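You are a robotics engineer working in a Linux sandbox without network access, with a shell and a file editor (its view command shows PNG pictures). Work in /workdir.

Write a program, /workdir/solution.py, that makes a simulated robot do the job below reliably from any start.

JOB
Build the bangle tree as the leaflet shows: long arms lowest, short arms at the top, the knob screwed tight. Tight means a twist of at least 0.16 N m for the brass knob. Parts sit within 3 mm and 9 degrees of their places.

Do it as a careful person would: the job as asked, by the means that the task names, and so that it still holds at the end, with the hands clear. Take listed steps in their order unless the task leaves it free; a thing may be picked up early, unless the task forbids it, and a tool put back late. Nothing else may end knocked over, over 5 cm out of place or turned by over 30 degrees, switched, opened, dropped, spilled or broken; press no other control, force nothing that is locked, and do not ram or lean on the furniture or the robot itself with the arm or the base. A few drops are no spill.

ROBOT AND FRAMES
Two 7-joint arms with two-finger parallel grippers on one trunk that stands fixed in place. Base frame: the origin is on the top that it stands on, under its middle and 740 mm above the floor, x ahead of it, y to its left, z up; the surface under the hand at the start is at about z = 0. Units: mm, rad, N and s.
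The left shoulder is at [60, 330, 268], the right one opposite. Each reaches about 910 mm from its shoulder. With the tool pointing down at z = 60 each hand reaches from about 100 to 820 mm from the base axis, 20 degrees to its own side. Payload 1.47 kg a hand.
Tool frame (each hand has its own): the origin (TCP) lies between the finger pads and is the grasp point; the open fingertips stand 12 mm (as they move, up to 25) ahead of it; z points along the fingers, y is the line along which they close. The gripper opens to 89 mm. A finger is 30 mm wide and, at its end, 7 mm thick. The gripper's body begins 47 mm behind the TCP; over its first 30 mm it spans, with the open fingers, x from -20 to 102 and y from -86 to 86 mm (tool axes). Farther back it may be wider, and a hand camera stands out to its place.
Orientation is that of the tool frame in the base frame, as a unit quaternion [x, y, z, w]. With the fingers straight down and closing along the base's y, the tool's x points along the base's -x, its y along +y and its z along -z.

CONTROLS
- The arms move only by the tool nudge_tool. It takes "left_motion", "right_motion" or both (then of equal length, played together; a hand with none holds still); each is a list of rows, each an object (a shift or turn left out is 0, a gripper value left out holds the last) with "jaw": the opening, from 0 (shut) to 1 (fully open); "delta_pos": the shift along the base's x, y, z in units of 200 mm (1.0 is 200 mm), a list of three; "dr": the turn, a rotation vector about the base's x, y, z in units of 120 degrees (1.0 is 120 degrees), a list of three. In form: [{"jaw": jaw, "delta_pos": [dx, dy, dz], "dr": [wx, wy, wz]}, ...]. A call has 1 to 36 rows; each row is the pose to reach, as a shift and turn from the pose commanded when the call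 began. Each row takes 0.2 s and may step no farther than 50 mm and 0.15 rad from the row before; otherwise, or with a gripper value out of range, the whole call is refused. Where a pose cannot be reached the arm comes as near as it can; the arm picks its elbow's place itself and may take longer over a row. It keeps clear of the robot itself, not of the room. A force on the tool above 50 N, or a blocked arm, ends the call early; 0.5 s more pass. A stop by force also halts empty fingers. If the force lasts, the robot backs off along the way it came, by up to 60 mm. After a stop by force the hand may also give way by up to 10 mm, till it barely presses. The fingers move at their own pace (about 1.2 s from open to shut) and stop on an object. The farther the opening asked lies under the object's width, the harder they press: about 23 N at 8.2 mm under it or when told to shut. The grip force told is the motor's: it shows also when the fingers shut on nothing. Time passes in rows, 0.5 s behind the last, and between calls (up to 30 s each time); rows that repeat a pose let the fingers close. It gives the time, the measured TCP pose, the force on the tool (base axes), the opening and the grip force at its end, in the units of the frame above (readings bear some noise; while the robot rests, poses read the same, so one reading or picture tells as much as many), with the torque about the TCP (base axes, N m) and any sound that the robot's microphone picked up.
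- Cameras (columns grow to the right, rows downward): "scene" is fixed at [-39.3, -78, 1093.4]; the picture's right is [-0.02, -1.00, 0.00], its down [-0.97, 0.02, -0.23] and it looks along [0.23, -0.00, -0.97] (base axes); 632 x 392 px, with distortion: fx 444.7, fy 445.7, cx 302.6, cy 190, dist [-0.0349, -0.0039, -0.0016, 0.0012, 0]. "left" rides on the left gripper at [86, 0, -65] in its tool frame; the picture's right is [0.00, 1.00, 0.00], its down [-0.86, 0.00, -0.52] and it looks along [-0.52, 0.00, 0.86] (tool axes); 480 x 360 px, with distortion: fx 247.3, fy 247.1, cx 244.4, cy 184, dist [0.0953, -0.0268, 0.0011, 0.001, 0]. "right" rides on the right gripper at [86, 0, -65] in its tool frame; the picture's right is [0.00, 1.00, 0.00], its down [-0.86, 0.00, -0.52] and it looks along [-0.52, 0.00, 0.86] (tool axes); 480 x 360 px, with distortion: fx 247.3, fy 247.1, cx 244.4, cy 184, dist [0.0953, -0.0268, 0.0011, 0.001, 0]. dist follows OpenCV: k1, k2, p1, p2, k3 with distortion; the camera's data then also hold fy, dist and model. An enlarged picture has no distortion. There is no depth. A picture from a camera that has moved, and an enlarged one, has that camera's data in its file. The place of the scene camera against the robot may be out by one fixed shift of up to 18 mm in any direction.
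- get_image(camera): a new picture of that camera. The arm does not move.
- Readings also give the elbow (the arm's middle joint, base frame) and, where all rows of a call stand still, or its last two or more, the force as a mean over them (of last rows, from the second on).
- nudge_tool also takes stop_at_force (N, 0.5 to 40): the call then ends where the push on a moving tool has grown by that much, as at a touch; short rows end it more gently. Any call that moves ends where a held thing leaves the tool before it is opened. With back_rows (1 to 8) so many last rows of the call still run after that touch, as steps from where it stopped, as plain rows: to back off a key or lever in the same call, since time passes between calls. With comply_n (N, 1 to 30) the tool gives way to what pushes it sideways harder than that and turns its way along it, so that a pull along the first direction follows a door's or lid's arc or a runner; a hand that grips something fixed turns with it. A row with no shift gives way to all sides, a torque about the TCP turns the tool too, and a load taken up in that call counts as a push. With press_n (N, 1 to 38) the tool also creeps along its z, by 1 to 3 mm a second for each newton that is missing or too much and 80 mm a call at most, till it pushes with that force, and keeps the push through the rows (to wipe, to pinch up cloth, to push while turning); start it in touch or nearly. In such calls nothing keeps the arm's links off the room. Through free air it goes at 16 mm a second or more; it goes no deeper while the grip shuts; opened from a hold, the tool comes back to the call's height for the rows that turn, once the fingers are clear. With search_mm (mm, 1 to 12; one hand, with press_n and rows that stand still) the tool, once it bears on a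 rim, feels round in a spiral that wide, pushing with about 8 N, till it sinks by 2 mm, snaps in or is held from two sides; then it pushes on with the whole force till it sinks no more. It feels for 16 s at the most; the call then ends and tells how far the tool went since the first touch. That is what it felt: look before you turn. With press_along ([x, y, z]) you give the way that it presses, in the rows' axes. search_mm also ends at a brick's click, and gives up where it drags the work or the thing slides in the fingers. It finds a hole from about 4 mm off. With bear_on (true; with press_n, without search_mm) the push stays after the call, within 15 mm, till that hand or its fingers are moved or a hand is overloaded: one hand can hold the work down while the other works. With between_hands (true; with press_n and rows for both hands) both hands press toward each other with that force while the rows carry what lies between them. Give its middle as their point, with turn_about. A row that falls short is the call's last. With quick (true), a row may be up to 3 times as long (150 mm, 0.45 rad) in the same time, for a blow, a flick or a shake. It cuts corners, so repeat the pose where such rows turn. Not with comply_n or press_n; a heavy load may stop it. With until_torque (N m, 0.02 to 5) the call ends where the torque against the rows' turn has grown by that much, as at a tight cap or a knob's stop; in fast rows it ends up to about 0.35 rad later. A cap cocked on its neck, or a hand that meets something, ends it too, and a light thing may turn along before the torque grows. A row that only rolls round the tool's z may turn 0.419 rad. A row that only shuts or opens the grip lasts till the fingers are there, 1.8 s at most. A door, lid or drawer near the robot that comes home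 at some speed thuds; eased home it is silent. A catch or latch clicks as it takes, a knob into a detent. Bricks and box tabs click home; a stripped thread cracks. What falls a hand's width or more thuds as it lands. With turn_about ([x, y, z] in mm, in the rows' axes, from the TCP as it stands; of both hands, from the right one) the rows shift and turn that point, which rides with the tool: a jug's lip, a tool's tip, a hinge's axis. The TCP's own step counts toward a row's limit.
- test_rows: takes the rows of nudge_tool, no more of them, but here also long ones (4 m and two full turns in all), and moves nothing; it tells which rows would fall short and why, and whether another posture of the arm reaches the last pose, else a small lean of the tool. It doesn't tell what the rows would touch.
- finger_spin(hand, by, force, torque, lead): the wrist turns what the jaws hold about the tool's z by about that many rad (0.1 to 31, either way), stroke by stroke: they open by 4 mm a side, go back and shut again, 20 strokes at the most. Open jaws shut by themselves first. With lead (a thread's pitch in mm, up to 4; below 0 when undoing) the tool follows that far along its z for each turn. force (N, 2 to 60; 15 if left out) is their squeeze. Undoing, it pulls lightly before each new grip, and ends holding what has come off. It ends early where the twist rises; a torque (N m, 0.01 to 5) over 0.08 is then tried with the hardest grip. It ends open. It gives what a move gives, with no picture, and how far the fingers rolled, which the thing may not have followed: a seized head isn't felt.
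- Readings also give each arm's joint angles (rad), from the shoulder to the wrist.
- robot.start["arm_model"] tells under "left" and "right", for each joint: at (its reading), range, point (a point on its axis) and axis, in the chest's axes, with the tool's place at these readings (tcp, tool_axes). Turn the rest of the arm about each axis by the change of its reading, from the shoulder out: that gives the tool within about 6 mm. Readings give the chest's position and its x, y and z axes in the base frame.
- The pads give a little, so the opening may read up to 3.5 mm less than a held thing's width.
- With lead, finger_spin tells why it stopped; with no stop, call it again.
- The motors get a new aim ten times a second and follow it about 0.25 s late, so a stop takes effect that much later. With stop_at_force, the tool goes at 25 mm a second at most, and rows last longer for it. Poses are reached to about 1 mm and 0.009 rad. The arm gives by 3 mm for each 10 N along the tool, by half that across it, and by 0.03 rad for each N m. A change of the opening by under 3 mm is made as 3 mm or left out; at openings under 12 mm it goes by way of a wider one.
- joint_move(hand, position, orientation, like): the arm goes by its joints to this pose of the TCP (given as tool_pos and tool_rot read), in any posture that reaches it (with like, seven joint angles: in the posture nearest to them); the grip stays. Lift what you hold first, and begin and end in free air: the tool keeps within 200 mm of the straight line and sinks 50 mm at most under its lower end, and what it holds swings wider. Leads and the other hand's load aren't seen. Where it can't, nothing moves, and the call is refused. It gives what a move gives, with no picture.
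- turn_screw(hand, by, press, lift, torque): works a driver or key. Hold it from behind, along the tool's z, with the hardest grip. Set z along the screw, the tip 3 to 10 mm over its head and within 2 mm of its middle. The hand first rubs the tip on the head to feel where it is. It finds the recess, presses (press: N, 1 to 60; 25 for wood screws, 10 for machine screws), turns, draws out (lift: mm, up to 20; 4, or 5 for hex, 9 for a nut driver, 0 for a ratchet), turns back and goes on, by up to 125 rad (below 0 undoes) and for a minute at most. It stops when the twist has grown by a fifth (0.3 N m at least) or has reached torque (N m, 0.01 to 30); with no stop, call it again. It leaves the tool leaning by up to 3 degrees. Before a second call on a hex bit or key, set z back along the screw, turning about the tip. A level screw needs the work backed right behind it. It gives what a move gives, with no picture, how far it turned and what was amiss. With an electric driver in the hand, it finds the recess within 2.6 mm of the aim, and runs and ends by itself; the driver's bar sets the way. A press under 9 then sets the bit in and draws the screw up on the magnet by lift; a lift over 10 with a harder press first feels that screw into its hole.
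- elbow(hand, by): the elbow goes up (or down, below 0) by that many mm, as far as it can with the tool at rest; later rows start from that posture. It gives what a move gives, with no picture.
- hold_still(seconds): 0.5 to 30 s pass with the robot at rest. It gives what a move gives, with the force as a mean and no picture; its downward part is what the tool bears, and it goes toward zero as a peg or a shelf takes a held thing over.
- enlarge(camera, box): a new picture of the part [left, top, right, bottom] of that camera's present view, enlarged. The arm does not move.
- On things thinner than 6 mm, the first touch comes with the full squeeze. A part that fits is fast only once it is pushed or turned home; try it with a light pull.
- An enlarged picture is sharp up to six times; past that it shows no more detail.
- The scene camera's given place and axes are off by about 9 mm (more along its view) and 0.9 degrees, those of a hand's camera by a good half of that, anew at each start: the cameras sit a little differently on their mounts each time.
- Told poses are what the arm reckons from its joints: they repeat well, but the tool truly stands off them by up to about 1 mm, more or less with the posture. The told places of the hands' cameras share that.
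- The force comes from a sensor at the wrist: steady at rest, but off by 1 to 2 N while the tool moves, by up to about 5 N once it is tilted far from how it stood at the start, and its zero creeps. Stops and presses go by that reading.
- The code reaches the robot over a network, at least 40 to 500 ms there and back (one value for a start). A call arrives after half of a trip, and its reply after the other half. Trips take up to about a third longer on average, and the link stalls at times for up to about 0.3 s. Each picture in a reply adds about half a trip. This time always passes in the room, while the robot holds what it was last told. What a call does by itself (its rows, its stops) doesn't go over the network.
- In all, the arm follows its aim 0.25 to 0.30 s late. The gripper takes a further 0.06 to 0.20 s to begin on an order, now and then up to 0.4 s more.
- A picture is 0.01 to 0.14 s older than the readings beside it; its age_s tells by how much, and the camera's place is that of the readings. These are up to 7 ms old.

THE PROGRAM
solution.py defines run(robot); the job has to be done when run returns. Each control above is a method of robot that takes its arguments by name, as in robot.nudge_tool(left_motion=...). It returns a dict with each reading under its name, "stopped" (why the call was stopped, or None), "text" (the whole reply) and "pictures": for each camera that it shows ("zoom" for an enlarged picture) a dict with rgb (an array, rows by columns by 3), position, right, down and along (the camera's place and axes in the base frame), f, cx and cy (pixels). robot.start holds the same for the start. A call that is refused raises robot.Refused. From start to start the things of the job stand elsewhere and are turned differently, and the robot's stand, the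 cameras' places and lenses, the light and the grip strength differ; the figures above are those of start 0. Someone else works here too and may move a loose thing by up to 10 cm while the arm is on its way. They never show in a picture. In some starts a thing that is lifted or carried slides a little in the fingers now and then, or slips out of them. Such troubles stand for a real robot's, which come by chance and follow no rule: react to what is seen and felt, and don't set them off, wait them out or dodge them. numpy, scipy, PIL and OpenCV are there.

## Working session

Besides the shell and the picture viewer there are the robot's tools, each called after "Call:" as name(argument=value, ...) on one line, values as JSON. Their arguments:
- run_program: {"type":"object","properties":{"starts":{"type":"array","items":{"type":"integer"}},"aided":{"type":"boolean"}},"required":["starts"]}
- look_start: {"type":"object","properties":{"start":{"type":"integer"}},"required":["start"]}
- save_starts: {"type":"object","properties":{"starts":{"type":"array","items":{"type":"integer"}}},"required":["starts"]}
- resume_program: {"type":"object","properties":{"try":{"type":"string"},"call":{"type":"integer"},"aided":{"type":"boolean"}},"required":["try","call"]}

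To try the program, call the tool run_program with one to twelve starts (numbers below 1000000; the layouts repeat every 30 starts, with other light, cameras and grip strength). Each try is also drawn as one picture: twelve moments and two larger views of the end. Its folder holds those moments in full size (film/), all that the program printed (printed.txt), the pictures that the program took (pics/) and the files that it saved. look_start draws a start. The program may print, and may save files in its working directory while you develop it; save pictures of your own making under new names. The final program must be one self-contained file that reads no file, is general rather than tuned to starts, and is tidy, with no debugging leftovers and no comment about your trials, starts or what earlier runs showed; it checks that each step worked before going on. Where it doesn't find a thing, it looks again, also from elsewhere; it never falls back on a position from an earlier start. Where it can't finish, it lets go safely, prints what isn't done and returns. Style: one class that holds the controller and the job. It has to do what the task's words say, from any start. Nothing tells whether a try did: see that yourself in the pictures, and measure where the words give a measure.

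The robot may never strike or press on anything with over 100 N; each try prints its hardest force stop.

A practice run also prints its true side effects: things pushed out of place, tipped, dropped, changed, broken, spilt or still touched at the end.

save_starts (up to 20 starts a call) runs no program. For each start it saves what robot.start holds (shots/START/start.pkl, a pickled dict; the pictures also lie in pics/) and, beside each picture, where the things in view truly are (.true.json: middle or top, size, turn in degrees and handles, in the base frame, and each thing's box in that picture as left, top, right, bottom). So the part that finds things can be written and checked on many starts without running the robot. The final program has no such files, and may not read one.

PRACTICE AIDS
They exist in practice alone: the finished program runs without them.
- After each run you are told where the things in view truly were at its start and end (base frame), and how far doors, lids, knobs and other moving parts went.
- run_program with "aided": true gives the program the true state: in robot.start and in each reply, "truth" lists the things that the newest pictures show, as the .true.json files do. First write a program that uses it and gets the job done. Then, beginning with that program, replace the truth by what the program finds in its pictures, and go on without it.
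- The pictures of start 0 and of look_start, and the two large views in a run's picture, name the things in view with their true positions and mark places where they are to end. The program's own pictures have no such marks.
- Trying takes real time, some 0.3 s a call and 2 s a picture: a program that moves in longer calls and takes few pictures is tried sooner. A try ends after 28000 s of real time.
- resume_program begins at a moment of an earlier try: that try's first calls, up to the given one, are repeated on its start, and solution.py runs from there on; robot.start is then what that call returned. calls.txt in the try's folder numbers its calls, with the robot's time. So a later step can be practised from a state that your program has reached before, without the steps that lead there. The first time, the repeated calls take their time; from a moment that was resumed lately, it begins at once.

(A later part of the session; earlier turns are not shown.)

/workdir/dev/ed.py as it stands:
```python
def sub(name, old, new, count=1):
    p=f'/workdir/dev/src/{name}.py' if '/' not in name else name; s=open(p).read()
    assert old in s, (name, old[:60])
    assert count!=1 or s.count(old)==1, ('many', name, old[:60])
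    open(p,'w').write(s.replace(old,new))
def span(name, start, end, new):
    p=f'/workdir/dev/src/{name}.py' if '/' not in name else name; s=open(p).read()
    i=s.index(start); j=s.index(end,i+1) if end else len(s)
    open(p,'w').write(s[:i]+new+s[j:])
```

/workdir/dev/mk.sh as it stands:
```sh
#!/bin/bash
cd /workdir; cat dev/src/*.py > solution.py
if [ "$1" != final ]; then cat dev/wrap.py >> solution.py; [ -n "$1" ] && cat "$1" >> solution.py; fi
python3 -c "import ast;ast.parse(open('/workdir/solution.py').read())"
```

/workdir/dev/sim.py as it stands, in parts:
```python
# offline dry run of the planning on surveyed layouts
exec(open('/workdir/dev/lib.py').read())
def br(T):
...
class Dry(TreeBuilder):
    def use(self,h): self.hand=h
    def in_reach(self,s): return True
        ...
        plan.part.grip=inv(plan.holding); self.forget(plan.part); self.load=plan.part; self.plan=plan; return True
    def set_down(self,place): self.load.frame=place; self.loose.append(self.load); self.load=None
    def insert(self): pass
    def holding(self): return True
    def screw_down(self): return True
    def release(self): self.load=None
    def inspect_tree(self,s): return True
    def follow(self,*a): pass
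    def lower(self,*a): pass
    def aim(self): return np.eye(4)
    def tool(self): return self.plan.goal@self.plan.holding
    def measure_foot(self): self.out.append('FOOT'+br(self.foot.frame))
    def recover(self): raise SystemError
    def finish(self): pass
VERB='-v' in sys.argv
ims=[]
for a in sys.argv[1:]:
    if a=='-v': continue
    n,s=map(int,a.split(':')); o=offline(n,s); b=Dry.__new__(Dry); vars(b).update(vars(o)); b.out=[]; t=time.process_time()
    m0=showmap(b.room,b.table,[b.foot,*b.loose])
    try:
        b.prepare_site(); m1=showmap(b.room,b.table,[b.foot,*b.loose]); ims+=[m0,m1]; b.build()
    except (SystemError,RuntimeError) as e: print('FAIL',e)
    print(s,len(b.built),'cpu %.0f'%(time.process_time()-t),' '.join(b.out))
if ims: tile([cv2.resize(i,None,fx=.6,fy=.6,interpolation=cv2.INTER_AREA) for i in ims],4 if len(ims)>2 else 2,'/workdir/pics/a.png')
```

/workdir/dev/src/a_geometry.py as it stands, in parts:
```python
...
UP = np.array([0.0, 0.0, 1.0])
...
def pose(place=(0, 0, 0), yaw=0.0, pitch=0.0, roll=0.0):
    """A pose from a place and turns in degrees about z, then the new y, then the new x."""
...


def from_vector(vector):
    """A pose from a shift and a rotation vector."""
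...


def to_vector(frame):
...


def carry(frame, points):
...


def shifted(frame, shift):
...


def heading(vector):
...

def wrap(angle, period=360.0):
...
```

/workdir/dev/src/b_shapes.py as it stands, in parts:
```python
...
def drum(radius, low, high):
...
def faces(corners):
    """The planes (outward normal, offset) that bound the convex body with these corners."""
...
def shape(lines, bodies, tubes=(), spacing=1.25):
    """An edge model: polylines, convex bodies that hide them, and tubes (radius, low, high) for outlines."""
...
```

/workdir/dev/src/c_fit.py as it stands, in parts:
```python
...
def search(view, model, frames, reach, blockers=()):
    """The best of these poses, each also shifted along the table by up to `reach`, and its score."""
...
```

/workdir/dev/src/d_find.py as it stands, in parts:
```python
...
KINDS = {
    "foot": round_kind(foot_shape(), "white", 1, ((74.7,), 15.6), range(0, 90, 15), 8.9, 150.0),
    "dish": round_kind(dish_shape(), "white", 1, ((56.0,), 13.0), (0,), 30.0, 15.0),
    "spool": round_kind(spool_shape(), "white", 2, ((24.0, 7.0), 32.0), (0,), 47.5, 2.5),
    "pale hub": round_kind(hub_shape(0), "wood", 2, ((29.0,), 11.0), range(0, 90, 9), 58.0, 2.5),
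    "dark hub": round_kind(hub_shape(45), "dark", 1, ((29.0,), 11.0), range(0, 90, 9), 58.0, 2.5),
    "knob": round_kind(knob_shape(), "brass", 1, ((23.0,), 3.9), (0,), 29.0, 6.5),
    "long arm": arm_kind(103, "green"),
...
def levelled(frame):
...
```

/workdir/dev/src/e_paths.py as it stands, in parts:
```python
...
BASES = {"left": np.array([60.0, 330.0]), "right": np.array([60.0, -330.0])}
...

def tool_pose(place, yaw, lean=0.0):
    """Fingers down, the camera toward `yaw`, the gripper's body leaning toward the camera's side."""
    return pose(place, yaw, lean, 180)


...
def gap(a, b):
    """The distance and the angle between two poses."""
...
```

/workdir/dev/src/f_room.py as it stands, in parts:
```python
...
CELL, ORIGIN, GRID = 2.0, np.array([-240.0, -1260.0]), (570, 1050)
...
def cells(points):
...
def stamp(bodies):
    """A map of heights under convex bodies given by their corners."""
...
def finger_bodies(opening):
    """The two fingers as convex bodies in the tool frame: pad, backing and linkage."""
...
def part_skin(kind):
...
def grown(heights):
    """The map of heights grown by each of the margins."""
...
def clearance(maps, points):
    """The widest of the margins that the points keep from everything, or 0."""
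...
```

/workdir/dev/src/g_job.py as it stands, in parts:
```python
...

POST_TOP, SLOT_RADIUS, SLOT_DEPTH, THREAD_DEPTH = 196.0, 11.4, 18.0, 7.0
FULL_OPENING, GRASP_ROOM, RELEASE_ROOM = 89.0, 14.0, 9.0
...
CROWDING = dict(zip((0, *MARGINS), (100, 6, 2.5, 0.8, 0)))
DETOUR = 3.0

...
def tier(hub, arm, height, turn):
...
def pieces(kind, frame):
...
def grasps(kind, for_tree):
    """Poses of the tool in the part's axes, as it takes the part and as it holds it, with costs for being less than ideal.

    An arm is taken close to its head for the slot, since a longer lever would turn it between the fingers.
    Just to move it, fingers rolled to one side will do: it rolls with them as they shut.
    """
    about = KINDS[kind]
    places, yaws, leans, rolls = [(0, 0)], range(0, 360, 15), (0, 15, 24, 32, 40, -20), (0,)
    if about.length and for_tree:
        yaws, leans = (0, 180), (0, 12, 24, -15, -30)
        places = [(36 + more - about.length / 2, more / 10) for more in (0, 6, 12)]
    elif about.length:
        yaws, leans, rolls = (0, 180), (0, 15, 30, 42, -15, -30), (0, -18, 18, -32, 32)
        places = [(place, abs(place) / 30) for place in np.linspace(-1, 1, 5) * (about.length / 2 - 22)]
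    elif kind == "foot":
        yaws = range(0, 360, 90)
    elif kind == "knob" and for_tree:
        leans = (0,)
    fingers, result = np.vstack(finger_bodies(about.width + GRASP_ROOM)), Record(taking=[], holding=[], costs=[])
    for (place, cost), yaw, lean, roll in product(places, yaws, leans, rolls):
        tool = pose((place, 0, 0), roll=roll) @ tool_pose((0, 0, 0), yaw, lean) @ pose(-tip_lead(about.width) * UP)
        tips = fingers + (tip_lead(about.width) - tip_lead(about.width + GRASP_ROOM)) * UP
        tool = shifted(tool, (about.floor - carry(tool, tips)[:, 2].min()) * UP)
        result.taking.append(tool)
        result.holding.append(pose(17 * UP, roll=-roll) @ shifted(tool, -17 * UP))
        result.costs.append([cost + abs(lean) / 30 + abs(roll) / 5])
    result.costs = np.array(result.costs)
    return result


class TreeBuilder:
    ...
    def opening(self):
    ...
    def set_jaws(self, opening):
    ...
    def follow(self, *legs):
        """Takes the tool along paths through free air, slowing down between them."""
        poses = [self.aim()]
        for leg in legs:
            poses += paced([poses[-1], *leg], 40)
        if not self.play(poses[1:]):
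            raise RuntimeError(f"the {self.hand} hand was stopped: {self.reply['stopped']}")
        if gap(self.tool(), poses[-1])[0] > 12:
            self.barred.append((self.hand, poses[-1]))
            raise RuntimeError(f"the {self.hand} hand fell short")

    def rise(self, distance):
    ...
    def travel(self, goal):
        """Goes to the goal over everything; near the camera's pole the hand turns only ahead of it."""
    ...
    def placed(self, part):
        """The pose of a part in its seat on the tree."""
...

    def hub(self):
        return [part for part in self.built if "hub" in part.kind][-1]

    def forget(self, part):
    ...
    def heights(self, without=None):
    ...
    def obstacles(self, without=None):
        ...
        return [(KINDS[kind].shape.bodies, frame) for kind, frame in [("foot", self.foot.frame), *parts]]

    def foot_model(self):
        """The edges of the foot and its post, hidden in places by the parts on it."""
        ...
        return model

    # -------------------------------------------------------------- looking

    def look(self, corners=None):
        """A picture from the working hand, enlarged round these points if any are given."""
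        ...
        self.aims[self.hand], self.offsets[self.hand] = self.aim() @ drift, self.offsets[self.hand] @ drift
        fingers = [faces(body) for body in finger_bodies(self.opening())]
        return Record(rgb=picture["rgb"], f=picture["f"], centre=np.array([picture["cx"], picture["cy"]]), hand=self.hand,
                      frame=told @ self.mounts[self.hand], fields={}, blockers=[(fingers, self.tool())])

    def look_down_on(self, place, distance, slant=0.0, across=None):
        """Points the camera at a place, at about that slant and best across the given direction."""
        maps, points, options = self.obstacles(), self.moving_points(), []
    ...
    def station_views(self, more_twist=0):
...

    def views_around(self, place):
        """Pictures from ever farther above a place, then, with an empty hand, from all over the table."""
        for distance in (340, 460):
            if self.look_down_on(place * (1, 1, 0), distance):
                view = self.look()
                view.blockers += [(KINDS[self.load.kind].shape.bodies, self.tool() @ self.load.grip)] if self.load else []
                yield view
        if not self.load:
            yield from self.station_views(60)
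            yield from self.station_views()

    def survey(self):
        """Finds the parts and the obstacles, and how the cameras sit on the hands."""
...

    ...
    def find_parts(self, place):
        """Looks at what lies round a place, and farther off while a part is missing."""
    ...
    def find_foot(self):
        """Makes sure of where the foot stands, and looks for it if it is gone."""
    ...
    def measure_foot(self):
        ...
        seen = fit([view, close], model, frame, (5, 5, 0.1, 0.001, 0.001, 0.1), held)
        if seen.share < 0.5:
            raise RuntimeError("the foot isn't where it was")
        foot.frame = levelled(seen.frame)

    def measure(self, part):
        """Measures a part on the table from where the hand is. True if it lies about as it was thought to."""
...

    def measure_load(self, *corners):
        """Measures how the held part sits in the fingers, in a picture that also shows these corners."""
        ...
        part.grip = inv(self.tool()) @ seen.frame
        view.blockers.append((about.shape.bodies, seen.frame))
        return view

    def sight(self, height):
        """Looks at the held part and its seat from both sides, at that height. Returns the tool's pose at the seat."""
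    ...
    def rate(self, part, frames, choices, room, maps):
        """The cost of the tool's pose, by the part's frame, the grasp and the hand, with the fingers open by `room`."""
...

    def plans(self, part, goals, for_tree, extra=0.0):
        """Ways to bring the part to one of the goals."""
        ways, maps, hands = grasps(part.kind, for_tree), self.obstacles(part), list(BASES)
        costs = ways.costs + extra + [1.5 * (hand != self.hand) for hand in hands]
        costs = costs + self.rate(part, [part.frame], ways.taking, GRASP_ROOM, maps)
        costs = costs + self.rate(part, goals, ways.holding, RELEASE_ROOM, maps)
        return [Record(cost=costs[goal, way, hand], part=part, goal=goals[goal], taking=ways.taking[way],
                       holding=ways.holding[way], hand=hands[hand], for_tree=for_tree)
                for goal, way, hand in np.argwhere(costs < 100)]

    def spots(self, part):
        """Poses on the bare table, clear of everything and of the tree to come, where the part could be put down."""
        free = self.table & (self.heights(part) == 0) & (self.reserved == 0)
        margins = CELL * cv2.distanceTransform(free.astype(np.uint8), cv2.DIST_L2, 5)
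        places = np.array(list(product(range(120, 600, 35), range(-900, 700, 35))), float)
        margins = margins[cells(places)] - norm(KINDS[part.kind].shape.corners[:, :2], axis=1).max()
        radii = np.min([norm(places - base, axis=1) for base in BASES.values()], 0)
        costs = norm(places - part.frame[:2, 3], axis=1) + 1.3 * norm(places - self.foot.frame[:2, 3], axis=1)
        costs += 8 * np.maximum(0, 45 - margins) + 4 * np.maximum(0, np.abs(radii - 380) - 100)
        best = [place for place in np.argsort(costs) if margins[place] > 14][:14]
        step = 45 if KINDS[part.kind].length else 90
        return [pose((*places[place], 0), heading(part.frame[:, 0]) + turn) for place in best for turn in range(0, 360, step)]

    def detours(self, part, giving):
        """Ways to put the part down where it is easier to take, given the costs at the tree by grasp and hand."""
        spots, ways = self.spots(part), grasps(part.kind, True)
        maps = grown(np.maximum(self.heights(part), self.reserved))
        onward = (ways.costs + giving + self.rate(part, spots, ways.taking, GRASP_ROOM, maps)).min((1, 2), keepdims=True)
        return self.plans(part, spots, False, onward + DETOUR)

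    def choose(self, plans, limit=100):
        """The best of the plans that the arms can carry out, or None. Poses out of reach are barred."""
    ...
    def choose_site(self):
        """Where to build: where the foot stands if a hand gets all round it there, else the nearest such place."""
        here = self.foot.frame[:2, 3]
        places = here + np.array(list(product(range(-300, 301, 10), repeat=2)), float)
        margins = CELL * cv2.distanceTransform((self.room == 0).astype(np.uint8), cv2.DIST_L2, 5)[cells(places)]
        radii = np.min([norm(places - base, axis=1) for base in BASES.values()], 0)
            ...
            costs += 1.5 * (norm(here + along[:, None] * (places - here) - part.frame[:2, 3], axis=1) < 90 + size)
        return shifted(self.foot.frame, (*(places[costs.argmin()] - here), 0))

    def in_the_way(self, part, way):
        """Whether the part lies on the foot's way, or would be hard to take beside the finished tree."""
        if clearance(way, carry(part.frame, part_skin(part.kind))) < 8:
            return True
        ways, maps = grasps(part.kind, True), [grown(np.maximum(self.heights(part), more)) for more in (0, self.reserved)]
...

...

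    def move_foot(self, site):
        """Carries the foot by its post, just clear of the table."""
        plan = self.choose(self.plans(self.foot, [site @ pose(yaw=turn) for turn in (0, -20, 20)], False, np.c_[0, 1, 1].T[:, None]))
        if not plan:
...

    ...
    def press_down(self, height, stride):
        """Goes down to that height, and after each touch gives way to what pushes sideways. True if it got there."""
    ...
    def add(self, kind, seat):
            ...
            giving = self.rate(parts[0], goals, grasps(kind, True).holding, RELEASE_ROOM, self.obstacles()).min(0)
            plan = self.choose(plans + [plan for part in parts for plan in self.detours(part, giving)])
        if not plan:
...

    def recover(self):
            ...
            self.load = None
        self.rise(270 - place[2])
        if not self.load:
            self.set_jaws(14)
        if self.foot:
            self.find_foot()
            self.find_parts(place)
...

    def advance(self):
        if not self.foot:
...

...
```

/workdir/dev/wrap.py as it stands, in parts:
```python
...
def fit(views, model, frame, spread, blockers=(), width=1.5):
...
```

```bash
cd /workdir && python3 - <<'E'
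import sys; sys.path.insert(0,'/workdir/dev')
from ed import *
G='g_job'
sub('d_find','(0,), 30.0, 15.0)','(0,), 32.0, 15.0)')
sub('d_find','(0,), 47.5, 2.5)','(0,), 48.0, 2.5)')
sub('d_find','(0,), 29.0, 6.5)','(0,), 29.5, 6.5)')
sub(G,'''places = [(place, abs(place) / 30) for place in np.linspace(-1, 1, 5) * (about.length / 2 - 22)]''',
 '''places = [(place - about.length / 2, cost) for place, cost in ((18, 2), (36, 0.2), (48, 0), (about.length - 12, 1))]''')
span(G,'    def foot_model(self)','    # -------------------------------------------------------------- looking','''    def foot_model(self, with_top=False):
        """The edges of the foot and its post, hidden in places by the parts on it; if asked, with those of the top tier."""
        model = Record(**vars(KINDS["foot"].shape))
        model.bodies = model.bodies + [faces(piece) for part in self.built for piece in pieces(part.kind, part.seat)]
        for part in self.top_tier() if with_top else []:
            model.points = np.r_[model.points, carry(part.seat, KINDS[part.kind].shape.points)]
            model.tangents = np.r_[model.tangents, KINDS[part.kind].shape.tangents @ part.seat[:3, :3].T]
        return model

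''')
sub(G,'''    def hub(self):
        return [part for part in self.built if "hub" in part.kind][-1]
''','''    def top_tier(self):
        """The newest hub and its arms, if there is one."""
        hubs = [step for step, part in enumerate(self.built) if "hub" in part.kind]
        return self.built[hubs[-1]:][:5] if hubs else []

    def hub(self):
        return self.top_tier()[0]
''')
sub(G,'''        fingers = [faces(body) for body in finger_bodies(self.opening())]
        return Record(rgb=picture["rgb"], f=picture["f"], centre=np.array([picture["cx"], picture["cy"]]), hand=self.hand,
                      frame=told @ self.mounts[self.hand], fields={}, blockers=[(fingers, self.tool())])''','''        fingers = [faces(body) for body in finger_bodies(self.opening())]
        return Record(rgb=picture["rgb"], f=picture["f"], centre=np.array([picture["cx"], picture["cy"]]), hand=self.hand,
                      frame=told @ self.mounts[self.hand], fields={}, blockers=[(fingers, self.tool())])

    def load_blockers(self):
        return [(KINDS[self.load.kind].shape.bodies, self.tool() @ self.load.grip)]''')
span(G,'    def views_around','    def survey','''    def views_around(self, place):
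        """Pictures from above a place, turned so that the fingers hide different parts, then from all over the table."""
        for distance, turn in ((340, 0), (340, 90), (460, 45)):
            if self.look_down_on(place * (1, 1, 0), distance, across=pose(yaw=turn)[:3, 0]):
                yield self.look()
        yield from self.station_views(60)
        yield from self.station_views()

''')
span(G,'    def measure_foot','    def measure(self','''    def measure_foot(self):
        """Measures the foot from above, and its turn by the top tier or else by the square of the post."""
        foot, model = self.foot, self.foot_model(with_top=True)
        self.use(min(BASES, key=lambda hand: norm(foot.frame[:2, 3] - BASES[hand]) - 150 * (hand == self.hand)))
        if not self.look_down_on(carry(foot.frame, 130 * UP), 230):
            raise RuntimeError("no pose gives a view of the foot")
        view = self.look(carry(foot.frame, np.r_[drum(95, 0, 20), drum(80, 60, 140)]))
        frame, _ = search(view, self.foot_model(), [foot.frame], 12)
        close = self.look(carry(frame, drum(8, 170, POST_TOP)))
        frame, _ = search(view if self.top_tier() else close, model, [frame @ pose(yaw=turn) for turn in range(-44, 45, 2)], 2)
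        seen = fit([view, close], model, frame, (5, 5, 0.1, 0.001, 0.001, 0.1))
        if seen.share < 0.45:
            raise RuntimeError("the foot isn't where it was")
        foot.frame = levelled(seen.frame)

    def check_tree(self):
        """Makes sure, past the held part, that the tree hasn't been moved."""
        model, view = self.foot_model(with_top=True), self.look(carry(self.foot.frame, drum(75, 0, 130)))
        seen = fit([view], model, self.foot.frame, (2, 2, 1, 0.002, 0.002, 0.02), self.load_blockers(), width=2.5)
        if seen.share < 0.4:
            raise RuntimeError("the tree isn't where it was")

''')
sub(G,'''        if seen.share < 0.5:
            raise RuntimeError(f"the {part.kind} has shifted in the fingers")''','''        if seen.share < (0.35 if about.length else 0.48):
            raise RuntimeError(f"the {part.kind} has shifted in the fingers")''')
sub(G,'view.blockers.append((about.shape.bodies, seen.frame))','view.blockers += self.load_blockers()')
span(G,'    def plans(self','    def detours','''    def plans(self, part, goals, for_tree, extra=0.0):
        """Ways to bring the part to one of the goals, which may have extra costs."""
        ways, maps, hands = grasps(part.kind, for_tree), self.obstacles(part), list(BASES)
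        costs = ways.costs + [1.5 * (hand != self.hand) for hand in hands]
        costs = costs + self.rate(part, [part.frame], ways.taking, GRASP_ROOM, maps)[0]
        best = np.argsort(costs.min(1))[:None if for_tree else 30]
        costs = costs[best] + self.rate(part, goals, ways.holding[best], RELEASE_ROOM, maps) + np.reshape(extra, (-1, 1, 1))
        return [Record(cost=costs[goal, way, hand], part=part, goal=goals[goal], taking=ways.taking[best[way]],
                       holding=ways.holding[best[way]], hand=hands[hand], for_tree=for_tree)
                for goal, way, hand in np.argwhere(costs < 100)]

    def spots(self, part):
        """Poses on the bare table, clear of everything and of the tree to come, where the part could be put down."""
        free = self.table & (self.heights(part) == 0) & (self.reserved == 0)
        margins = CELL * cv2.distanceTransform(free.astype(np.uint8), cv2.DIST_L2, 5)
        places = [np.array(place, float) for place in product(range(120, 600, 20), range(-900, 700, 20))]
        places = [place for place in places if 220 < base_distance(place) < 600 and margins[cells(place)] > 28]
        step, chosen, result = 45 if KINDS[part.kind].length else 90, [], []
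        for place in sorted(places, key=lambda place: norm(place - self.foot.frame[:2, 3]) - 4 * min(margins[cells(place)], 80)):
            if len(chosen) < 25 and all(norm(place - other) > 65 for other in chosen):
                frames = [pose((*place, 0), heading(part.frame[:, 0]) + turn) for turn in range(0, 360, step)]
                frames = [frame for frame in frames if margins[cells(carry(frame, part_skin(part.kind)))].min() > 16]
                chosen, result = chosen + [place] * bool(frames), result + frames
        return result

''')
sub(G,'''.min((1, 2), keepdims=True)
        return self.plans(part, spots, False, onward + DETOUR)''','''.min((1, 2))
        lengths = np.array([gap(spot, part.frame)[0] + gap(spot, self.foot.frame)[0] for spot in spots])
        return self.plans(part, spots, False, onward + lengths / 600 + DETOUR)''')
sub(G,'DETOUR = 3.0','DETOUR = 2.0')
sub(G,'''    result.costs = np.array(result.costs)
    return result''','''    return Record(**{name: np.array(values) for name, values in vars(result).items()})''')
sub(G,'radii = np.min([norm(places - base, axis=1) for base in BASES.values()], 0)\n        lengths','radii = base_distance(places)\n        lengths')
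sub('e_paths','def tool_pose(','''def base_distance(places):
    """How far places on the table are from the nearer arm's base."""
    return np.min([norm(places - base, axis=-1) for base in BASES.values()], 0)


def tool_pose(''')
sub(G,'''        return shifted(self.foot.frame, (*(places[costs.argmin()] - here), 0))''','''        site, turn = places[costs.argmin()], heading(self.foot.frame[:, 0])
        if lengths[costs.argmin()] > 0:
            turn += wrap(heading(min((site - base for base in BASES.values()), key=norm)) + 45 - turn, 90)
        return pose((*site, 0), turn)''')
sub(G,'''"""Where to build: where the foot stands if a hand gets all round it there, else the nearest such place."""''','''"""Where to build: where the foot stands if a hand gets all round it there, else the nearest such place.

        A foot that is moved anyway is also turned, so that no slot of the lowest hub faces the arm's base.
        """''')
sub(G,'''        """Whether the part lies on the foot's way, or would be hard to take beside the finished tree."""
        if clearance(way, carry(part.frame, part_skin(part.kind))) < 8:
            return True''','''        """Whether the part lies on the foot's way or under the tree to come, or would be hard to take beside it."""
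        points = carry(part.frame, part_skin(part.kind))
        if clearance(way, points) < 8 or part.kind != "dish" and clearance(grown(self.reserved), points) < 4:
            return True''')
span(G,'    def holding(self)','    def set_down','''    def holding(self):
        return abs(self.opening() - self.load.width) < 4

    def take(self, plan):
        """Grips the part. False if it lies otherwise than planned for."""
        part, about = plan.part, KINDS[plan.part.kind]
        self.set_jaws(about.width + GRASP_ROOM)
        self.travel(shifted(part.frame @ plan.taking, 55 * UP))
        if not self.measure(part):
            return False
        goal = levelled(part.frame) @ plan.taking
        self.follow([shifted(goal, 35 * UP)])
        if not self.lower(goal, 6, 5):
            self.barred.append((self.hand, goal))
            raise RuntimeError(f"the fingers met something at the {part.kind}")
        self.set_jaws(0)
        self.forget(part)
        part.width = self.opening()
        if not -4.6 < part.width - about.width < (10 if about.length and not plan.for_tree else 2.5):
            self.set_jaws(about.width + GRASP_ROOM)
            raise RuntimeError(f"the fingers missed the {part.kind}")
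        error = to_vector(inv(self.tool()) @ part.frame @ plan.taking)
        part.grip = from_vector(error * (1, 0, 1, 0, 1, 0)) @ inv(plan.holding)
        self.load = part
        if part is not self.foot:
            self.draw_out()
        return True

    def draw_out(self):
        """Draws the held part out from under the tree's arms, if it lies there."""
        points = carry(self.load.frame, part_skin(self.load.kind))
        tree = stamp([piece for part in self.built[2:] for piece in pieces(part.kind, self.placed(part))])
        if clearance(grown(tree), points) < 4:
            points = (points - self.foot.frame[:3, 3]) * (1, 1, 0)
            outward, raised = points.mean(0) / norm(points.mean(0)), shifted(self.aim(), 14 * UP)
            self.follow([raised], [shifted(raised, (TREE_RADIUS - (points @ outward).min()) * outward)])

    def release(self):
        self.set_jaws(max(self.load.width, KINDS[self.load.kind].width) + RELEASE_ROOM)
        self.load = None
        self.rise(30)

''')
sub(G,'POST_TOP, SLOT_RADIUS, SLOT_DEPTH, THREAD_DEPTH = 196.0, 11.4, 18.0, 7.0','POST_TOP, TREE_RADIUS, SLOT_RADIUS, SLOT_DEPTH, THREAD_DEPTH = 196.0, 122.0, 11.4, 18.0, 7.0')
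span(G,'    def set_down','    def move_foot','''    def set_down(self, place, height=20.0):
        """Puts the held part on the table, feeling its way down from that height."""
        part = self.load
        goal = levelled(place) @ inv(part.grip)
        self.travel(shifted(goal, height * UP))
        if not self.holding():
            raise RuntimeError(f"the {part.kind} has slipped out")
        if height <= 20 or self.lower(shifted(goal, 20 * UP), 4, 5):
            self.lower(shifted(goal, -2 * UP), 4, 2)
        if self.tool()[2, 3] > goal[2, 3] + 14:
            self.barred.append((self.hand, goal))
            raise RuntimeError(f"the {part.kind} met something on the table")
        part.frame = levelled(self.tool() @ part.grip)
        self.loose.append(part)
        self.release()

    def put_back(self):
        """Puts the held part down where it came from, or else at a free spot; the tree may stand anywhere."""
        part, maps, grasp, height = self.load, self.obstacles(), inv(self.load.grip), POST_TOP + 15
        places = [levelled(part.frame), *self.spots(part)]
        costs = self.rate(part, places, [grasp], RELEASE_ROOM, maps)[:, 0, list(BASES).index(self.hand)]
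        costs[0] += -2 if clearance(maps, carry(places[0], part_skin(part.kind))) else 100
        for index in np.argsort(costs)[:10]:
            if costs[index] < 90 and self.in_reach([shifted(places[index] @ grasp, height * UP), places[index] @ grasp]):
                return self.set_down(places[index], height)
        raise RuntimeError(f"there is no place to put the {part.kind} down")

''')
sub(G,'for turn in (0, -20, 20)], False, np.c_[0, 1, 1].T[:, None]))','for turn in (0, -12, 12)], False, (0, 1, 1)))')
span(G,'    def insert(self)','    def screw_down','''    def insert(self):
        """Lowers the held part over the post or into its slot; where it sticks, tries again a little to the side."""
        part, length = self.load, KINDS[self.load.kind].length
        depth = SLOT_DEPTH if length else POST_TOP - part.seat[2, 3]
        hover, bottom = depth + (22 if length else 14), THREAD_DEPTH * (part.kind == "knob")
        seat = self.placed(part) @ inv(part.grip)
        self.travel(shifted(seat, max(hover, POST_TOP + 14 - part.seat[2, 3]) * UP))
        if not self.holding():
            raise RuntimeError(f"the {part.kind} has slipped out")
        if length:
            self.check_tree()
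            self.follow([shifted(seat, hover * UP)])
        for bias in (0, 0.9, -0.9):
            aim = self.sight(hover)
            aim = shifted(aim, bias * np.cross(aim[:3, 1], UP))
            self.follow([shifted(aim, (hover - 4) * UP)], [shifted(aim, (depth + 5) * UP)])
            self.follow([shifted(aim, (depth + 1.5) * UP)])
            stages = [(depth - 20, 1.2), (4, 5)] if depth > 30 else [(bottom + 3, 1.2)]
            if all(self.press_down(aim[2, 3] + height, stride) for height, stride in stages):
                if self.lower(shifted(self.aim(), (-4.5 if length else -8) * UP), 4, 1) and not length:
                    raise RuntimeError(f"nothing bears the {part.kind}")
            if not self.holding():
                return
            if length:
                self.measure_load()
            above = carry(self.tool() @ part.grip, (-length / 2, 0, 0))[2] - part.seat[2, 3] - bottom
            if above < (2 if length or bottom else 5):
                return self.check_tree() if length else None
            self.rise(aim[2, 3] + hover - self.aim()[2, 3])
        raise RuntimeError(f"the {part.kind} doesn't go into its place")

''')
sub(G,'''            plan = self.choose(plans + [plan''','''            if kind == "long arm" and giving.min() >= 100:
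                return self.move_foot(self.foot.frame @ pose(yaw=45))
            plan = self.choose(plans + [plan''')
span(G,'    def recover(self)','    def advance','''    def recover(self):
        """After a setback gets the hand free and empty, and looks at what has changed."""
        place = self.tool()[:3, 3]
        if self.load and not self.holding():
            place, self.load = self.load.frame[:3, 3], None
        self.rise(270 - self.tool()[2, 3])
        if self.load:
            self.put_back()
        self.set_jaws(14)
        if self.foot:
            self.find_foot()
            self.find_parts(place)

''')
E
python3 - <<'E'
import re
p='/workdir/dev/sim.py'; s=open(p).read()
s=s.replace("def set_down(self,place):","def set_down(self,place,h=0):")
open(p,'w').write(s)
E
time python3 dev/sim.py 23:0 23:2 23:9 22:13
```

```text
0 19 cpu 17 r>ma:2.8 rdi:2.2 rph:1.3 rla:1.6 rla:3.1 lla:3.1 lla:4.6 rsp:8.7 rdh:2.0 rma:1.3 rma:1.4 rma:2.4 rma:3.0 rsp:7.5 lph:3.0 lsa:1.4 lsa:2.1 rsa:2.7 rsa:2.5 rkn:2.5
2 19 cpu 28 r>sp:3.6 r>kn:4.4 r>ma:4.4 rdi:1.5 rph:1.3 rla:2.1 rla:2.4 lla:3.2 lla:2.7 lsp:7.1 rdh:3.7 rma:1.4 rma:1.8 rma:4.6 rma:5.1 lsp:8.3 lph:1.4 lsa:1.7 lsa:2.7 rsa:3.1 r>sa:8.4 rsa:1.4 rkn:2.5
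9 19 cpu 31 r>la:3.5 r>la:3.0 r>la:2.9 r>la:2.9 r>fo:1.7 FOOT[347 -164 0|75 0 0] rdi:1.4 rph:1.3 rla:1.6 rla:1.6 rla:3.2 rla:6.1 rsp:7.1 rdh:2.2 rma:1.2 lma:4.0 lma:4.5 l>ma:13.2 lma:2.0 rsp:7.5 rph:0.8 rsa:1.4 rsa:1.6 rsa:1.7 rsa:4.4 rkn:2.5
13 19 cpu 24 r>sp:2.8 r>sp:3.9 r>kn:2.6 r>fo:0.8 FOOT[342 -511 0|102 0 0] rdi:2.1 rph:1.5 rla:1.6 rla:2.4 rla:3.9 rla:5.1 rsp:7.5 r>dh:6.7 rdh:2.1 rma:1.2 rma:1.9 rma:2.1 rma:4.6 rsp:6.1 rph:2.7 rsa:1.2 rsa:1.4 rsa:2.5 rsa:2.5 rkn:2.5
real	1m40.599s
user	1m35.488s
sys	0m5.151s
```

```bash
cd /workdir && python3 - <<'E'
import sys; sys.path.insert(0,'/workdir/dev')
from ed import *
sub('g_job','''        if self.load and not self.holding():
            place, self.load = self.load.frame[:3, 3], None
        self.rise(270 - self.tool()[2, 3])
        if self.load:
            self.put_back()
        self.set_jaws(14)''','''        self.rise(270 - place[2])
        if self.load and self.holding():
            self.put_back()
        self.load = None
        self.set_jaws(14)''')
sub('g_job','''        if not self.holding():
            raise RuntimeError(f"the {part.kind} has slipped out")
        if height <= 20''','''        if height <= 20''')
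sub('g_job','''        if not self.holding():
            raise RuntimeError(f"the {part.kind} has slipped out")
        if length:
            self.check_tree()''','''        if length:
            self.check_tree()''')
sub('g_job','''            raise RuntimeError(f"the {self.hand} hand fell short")
''','''            raise RuntimeError(f"the {self.hand} hand fell short")
''')
E
dev/mk.sh
```

```text
(no output)
```

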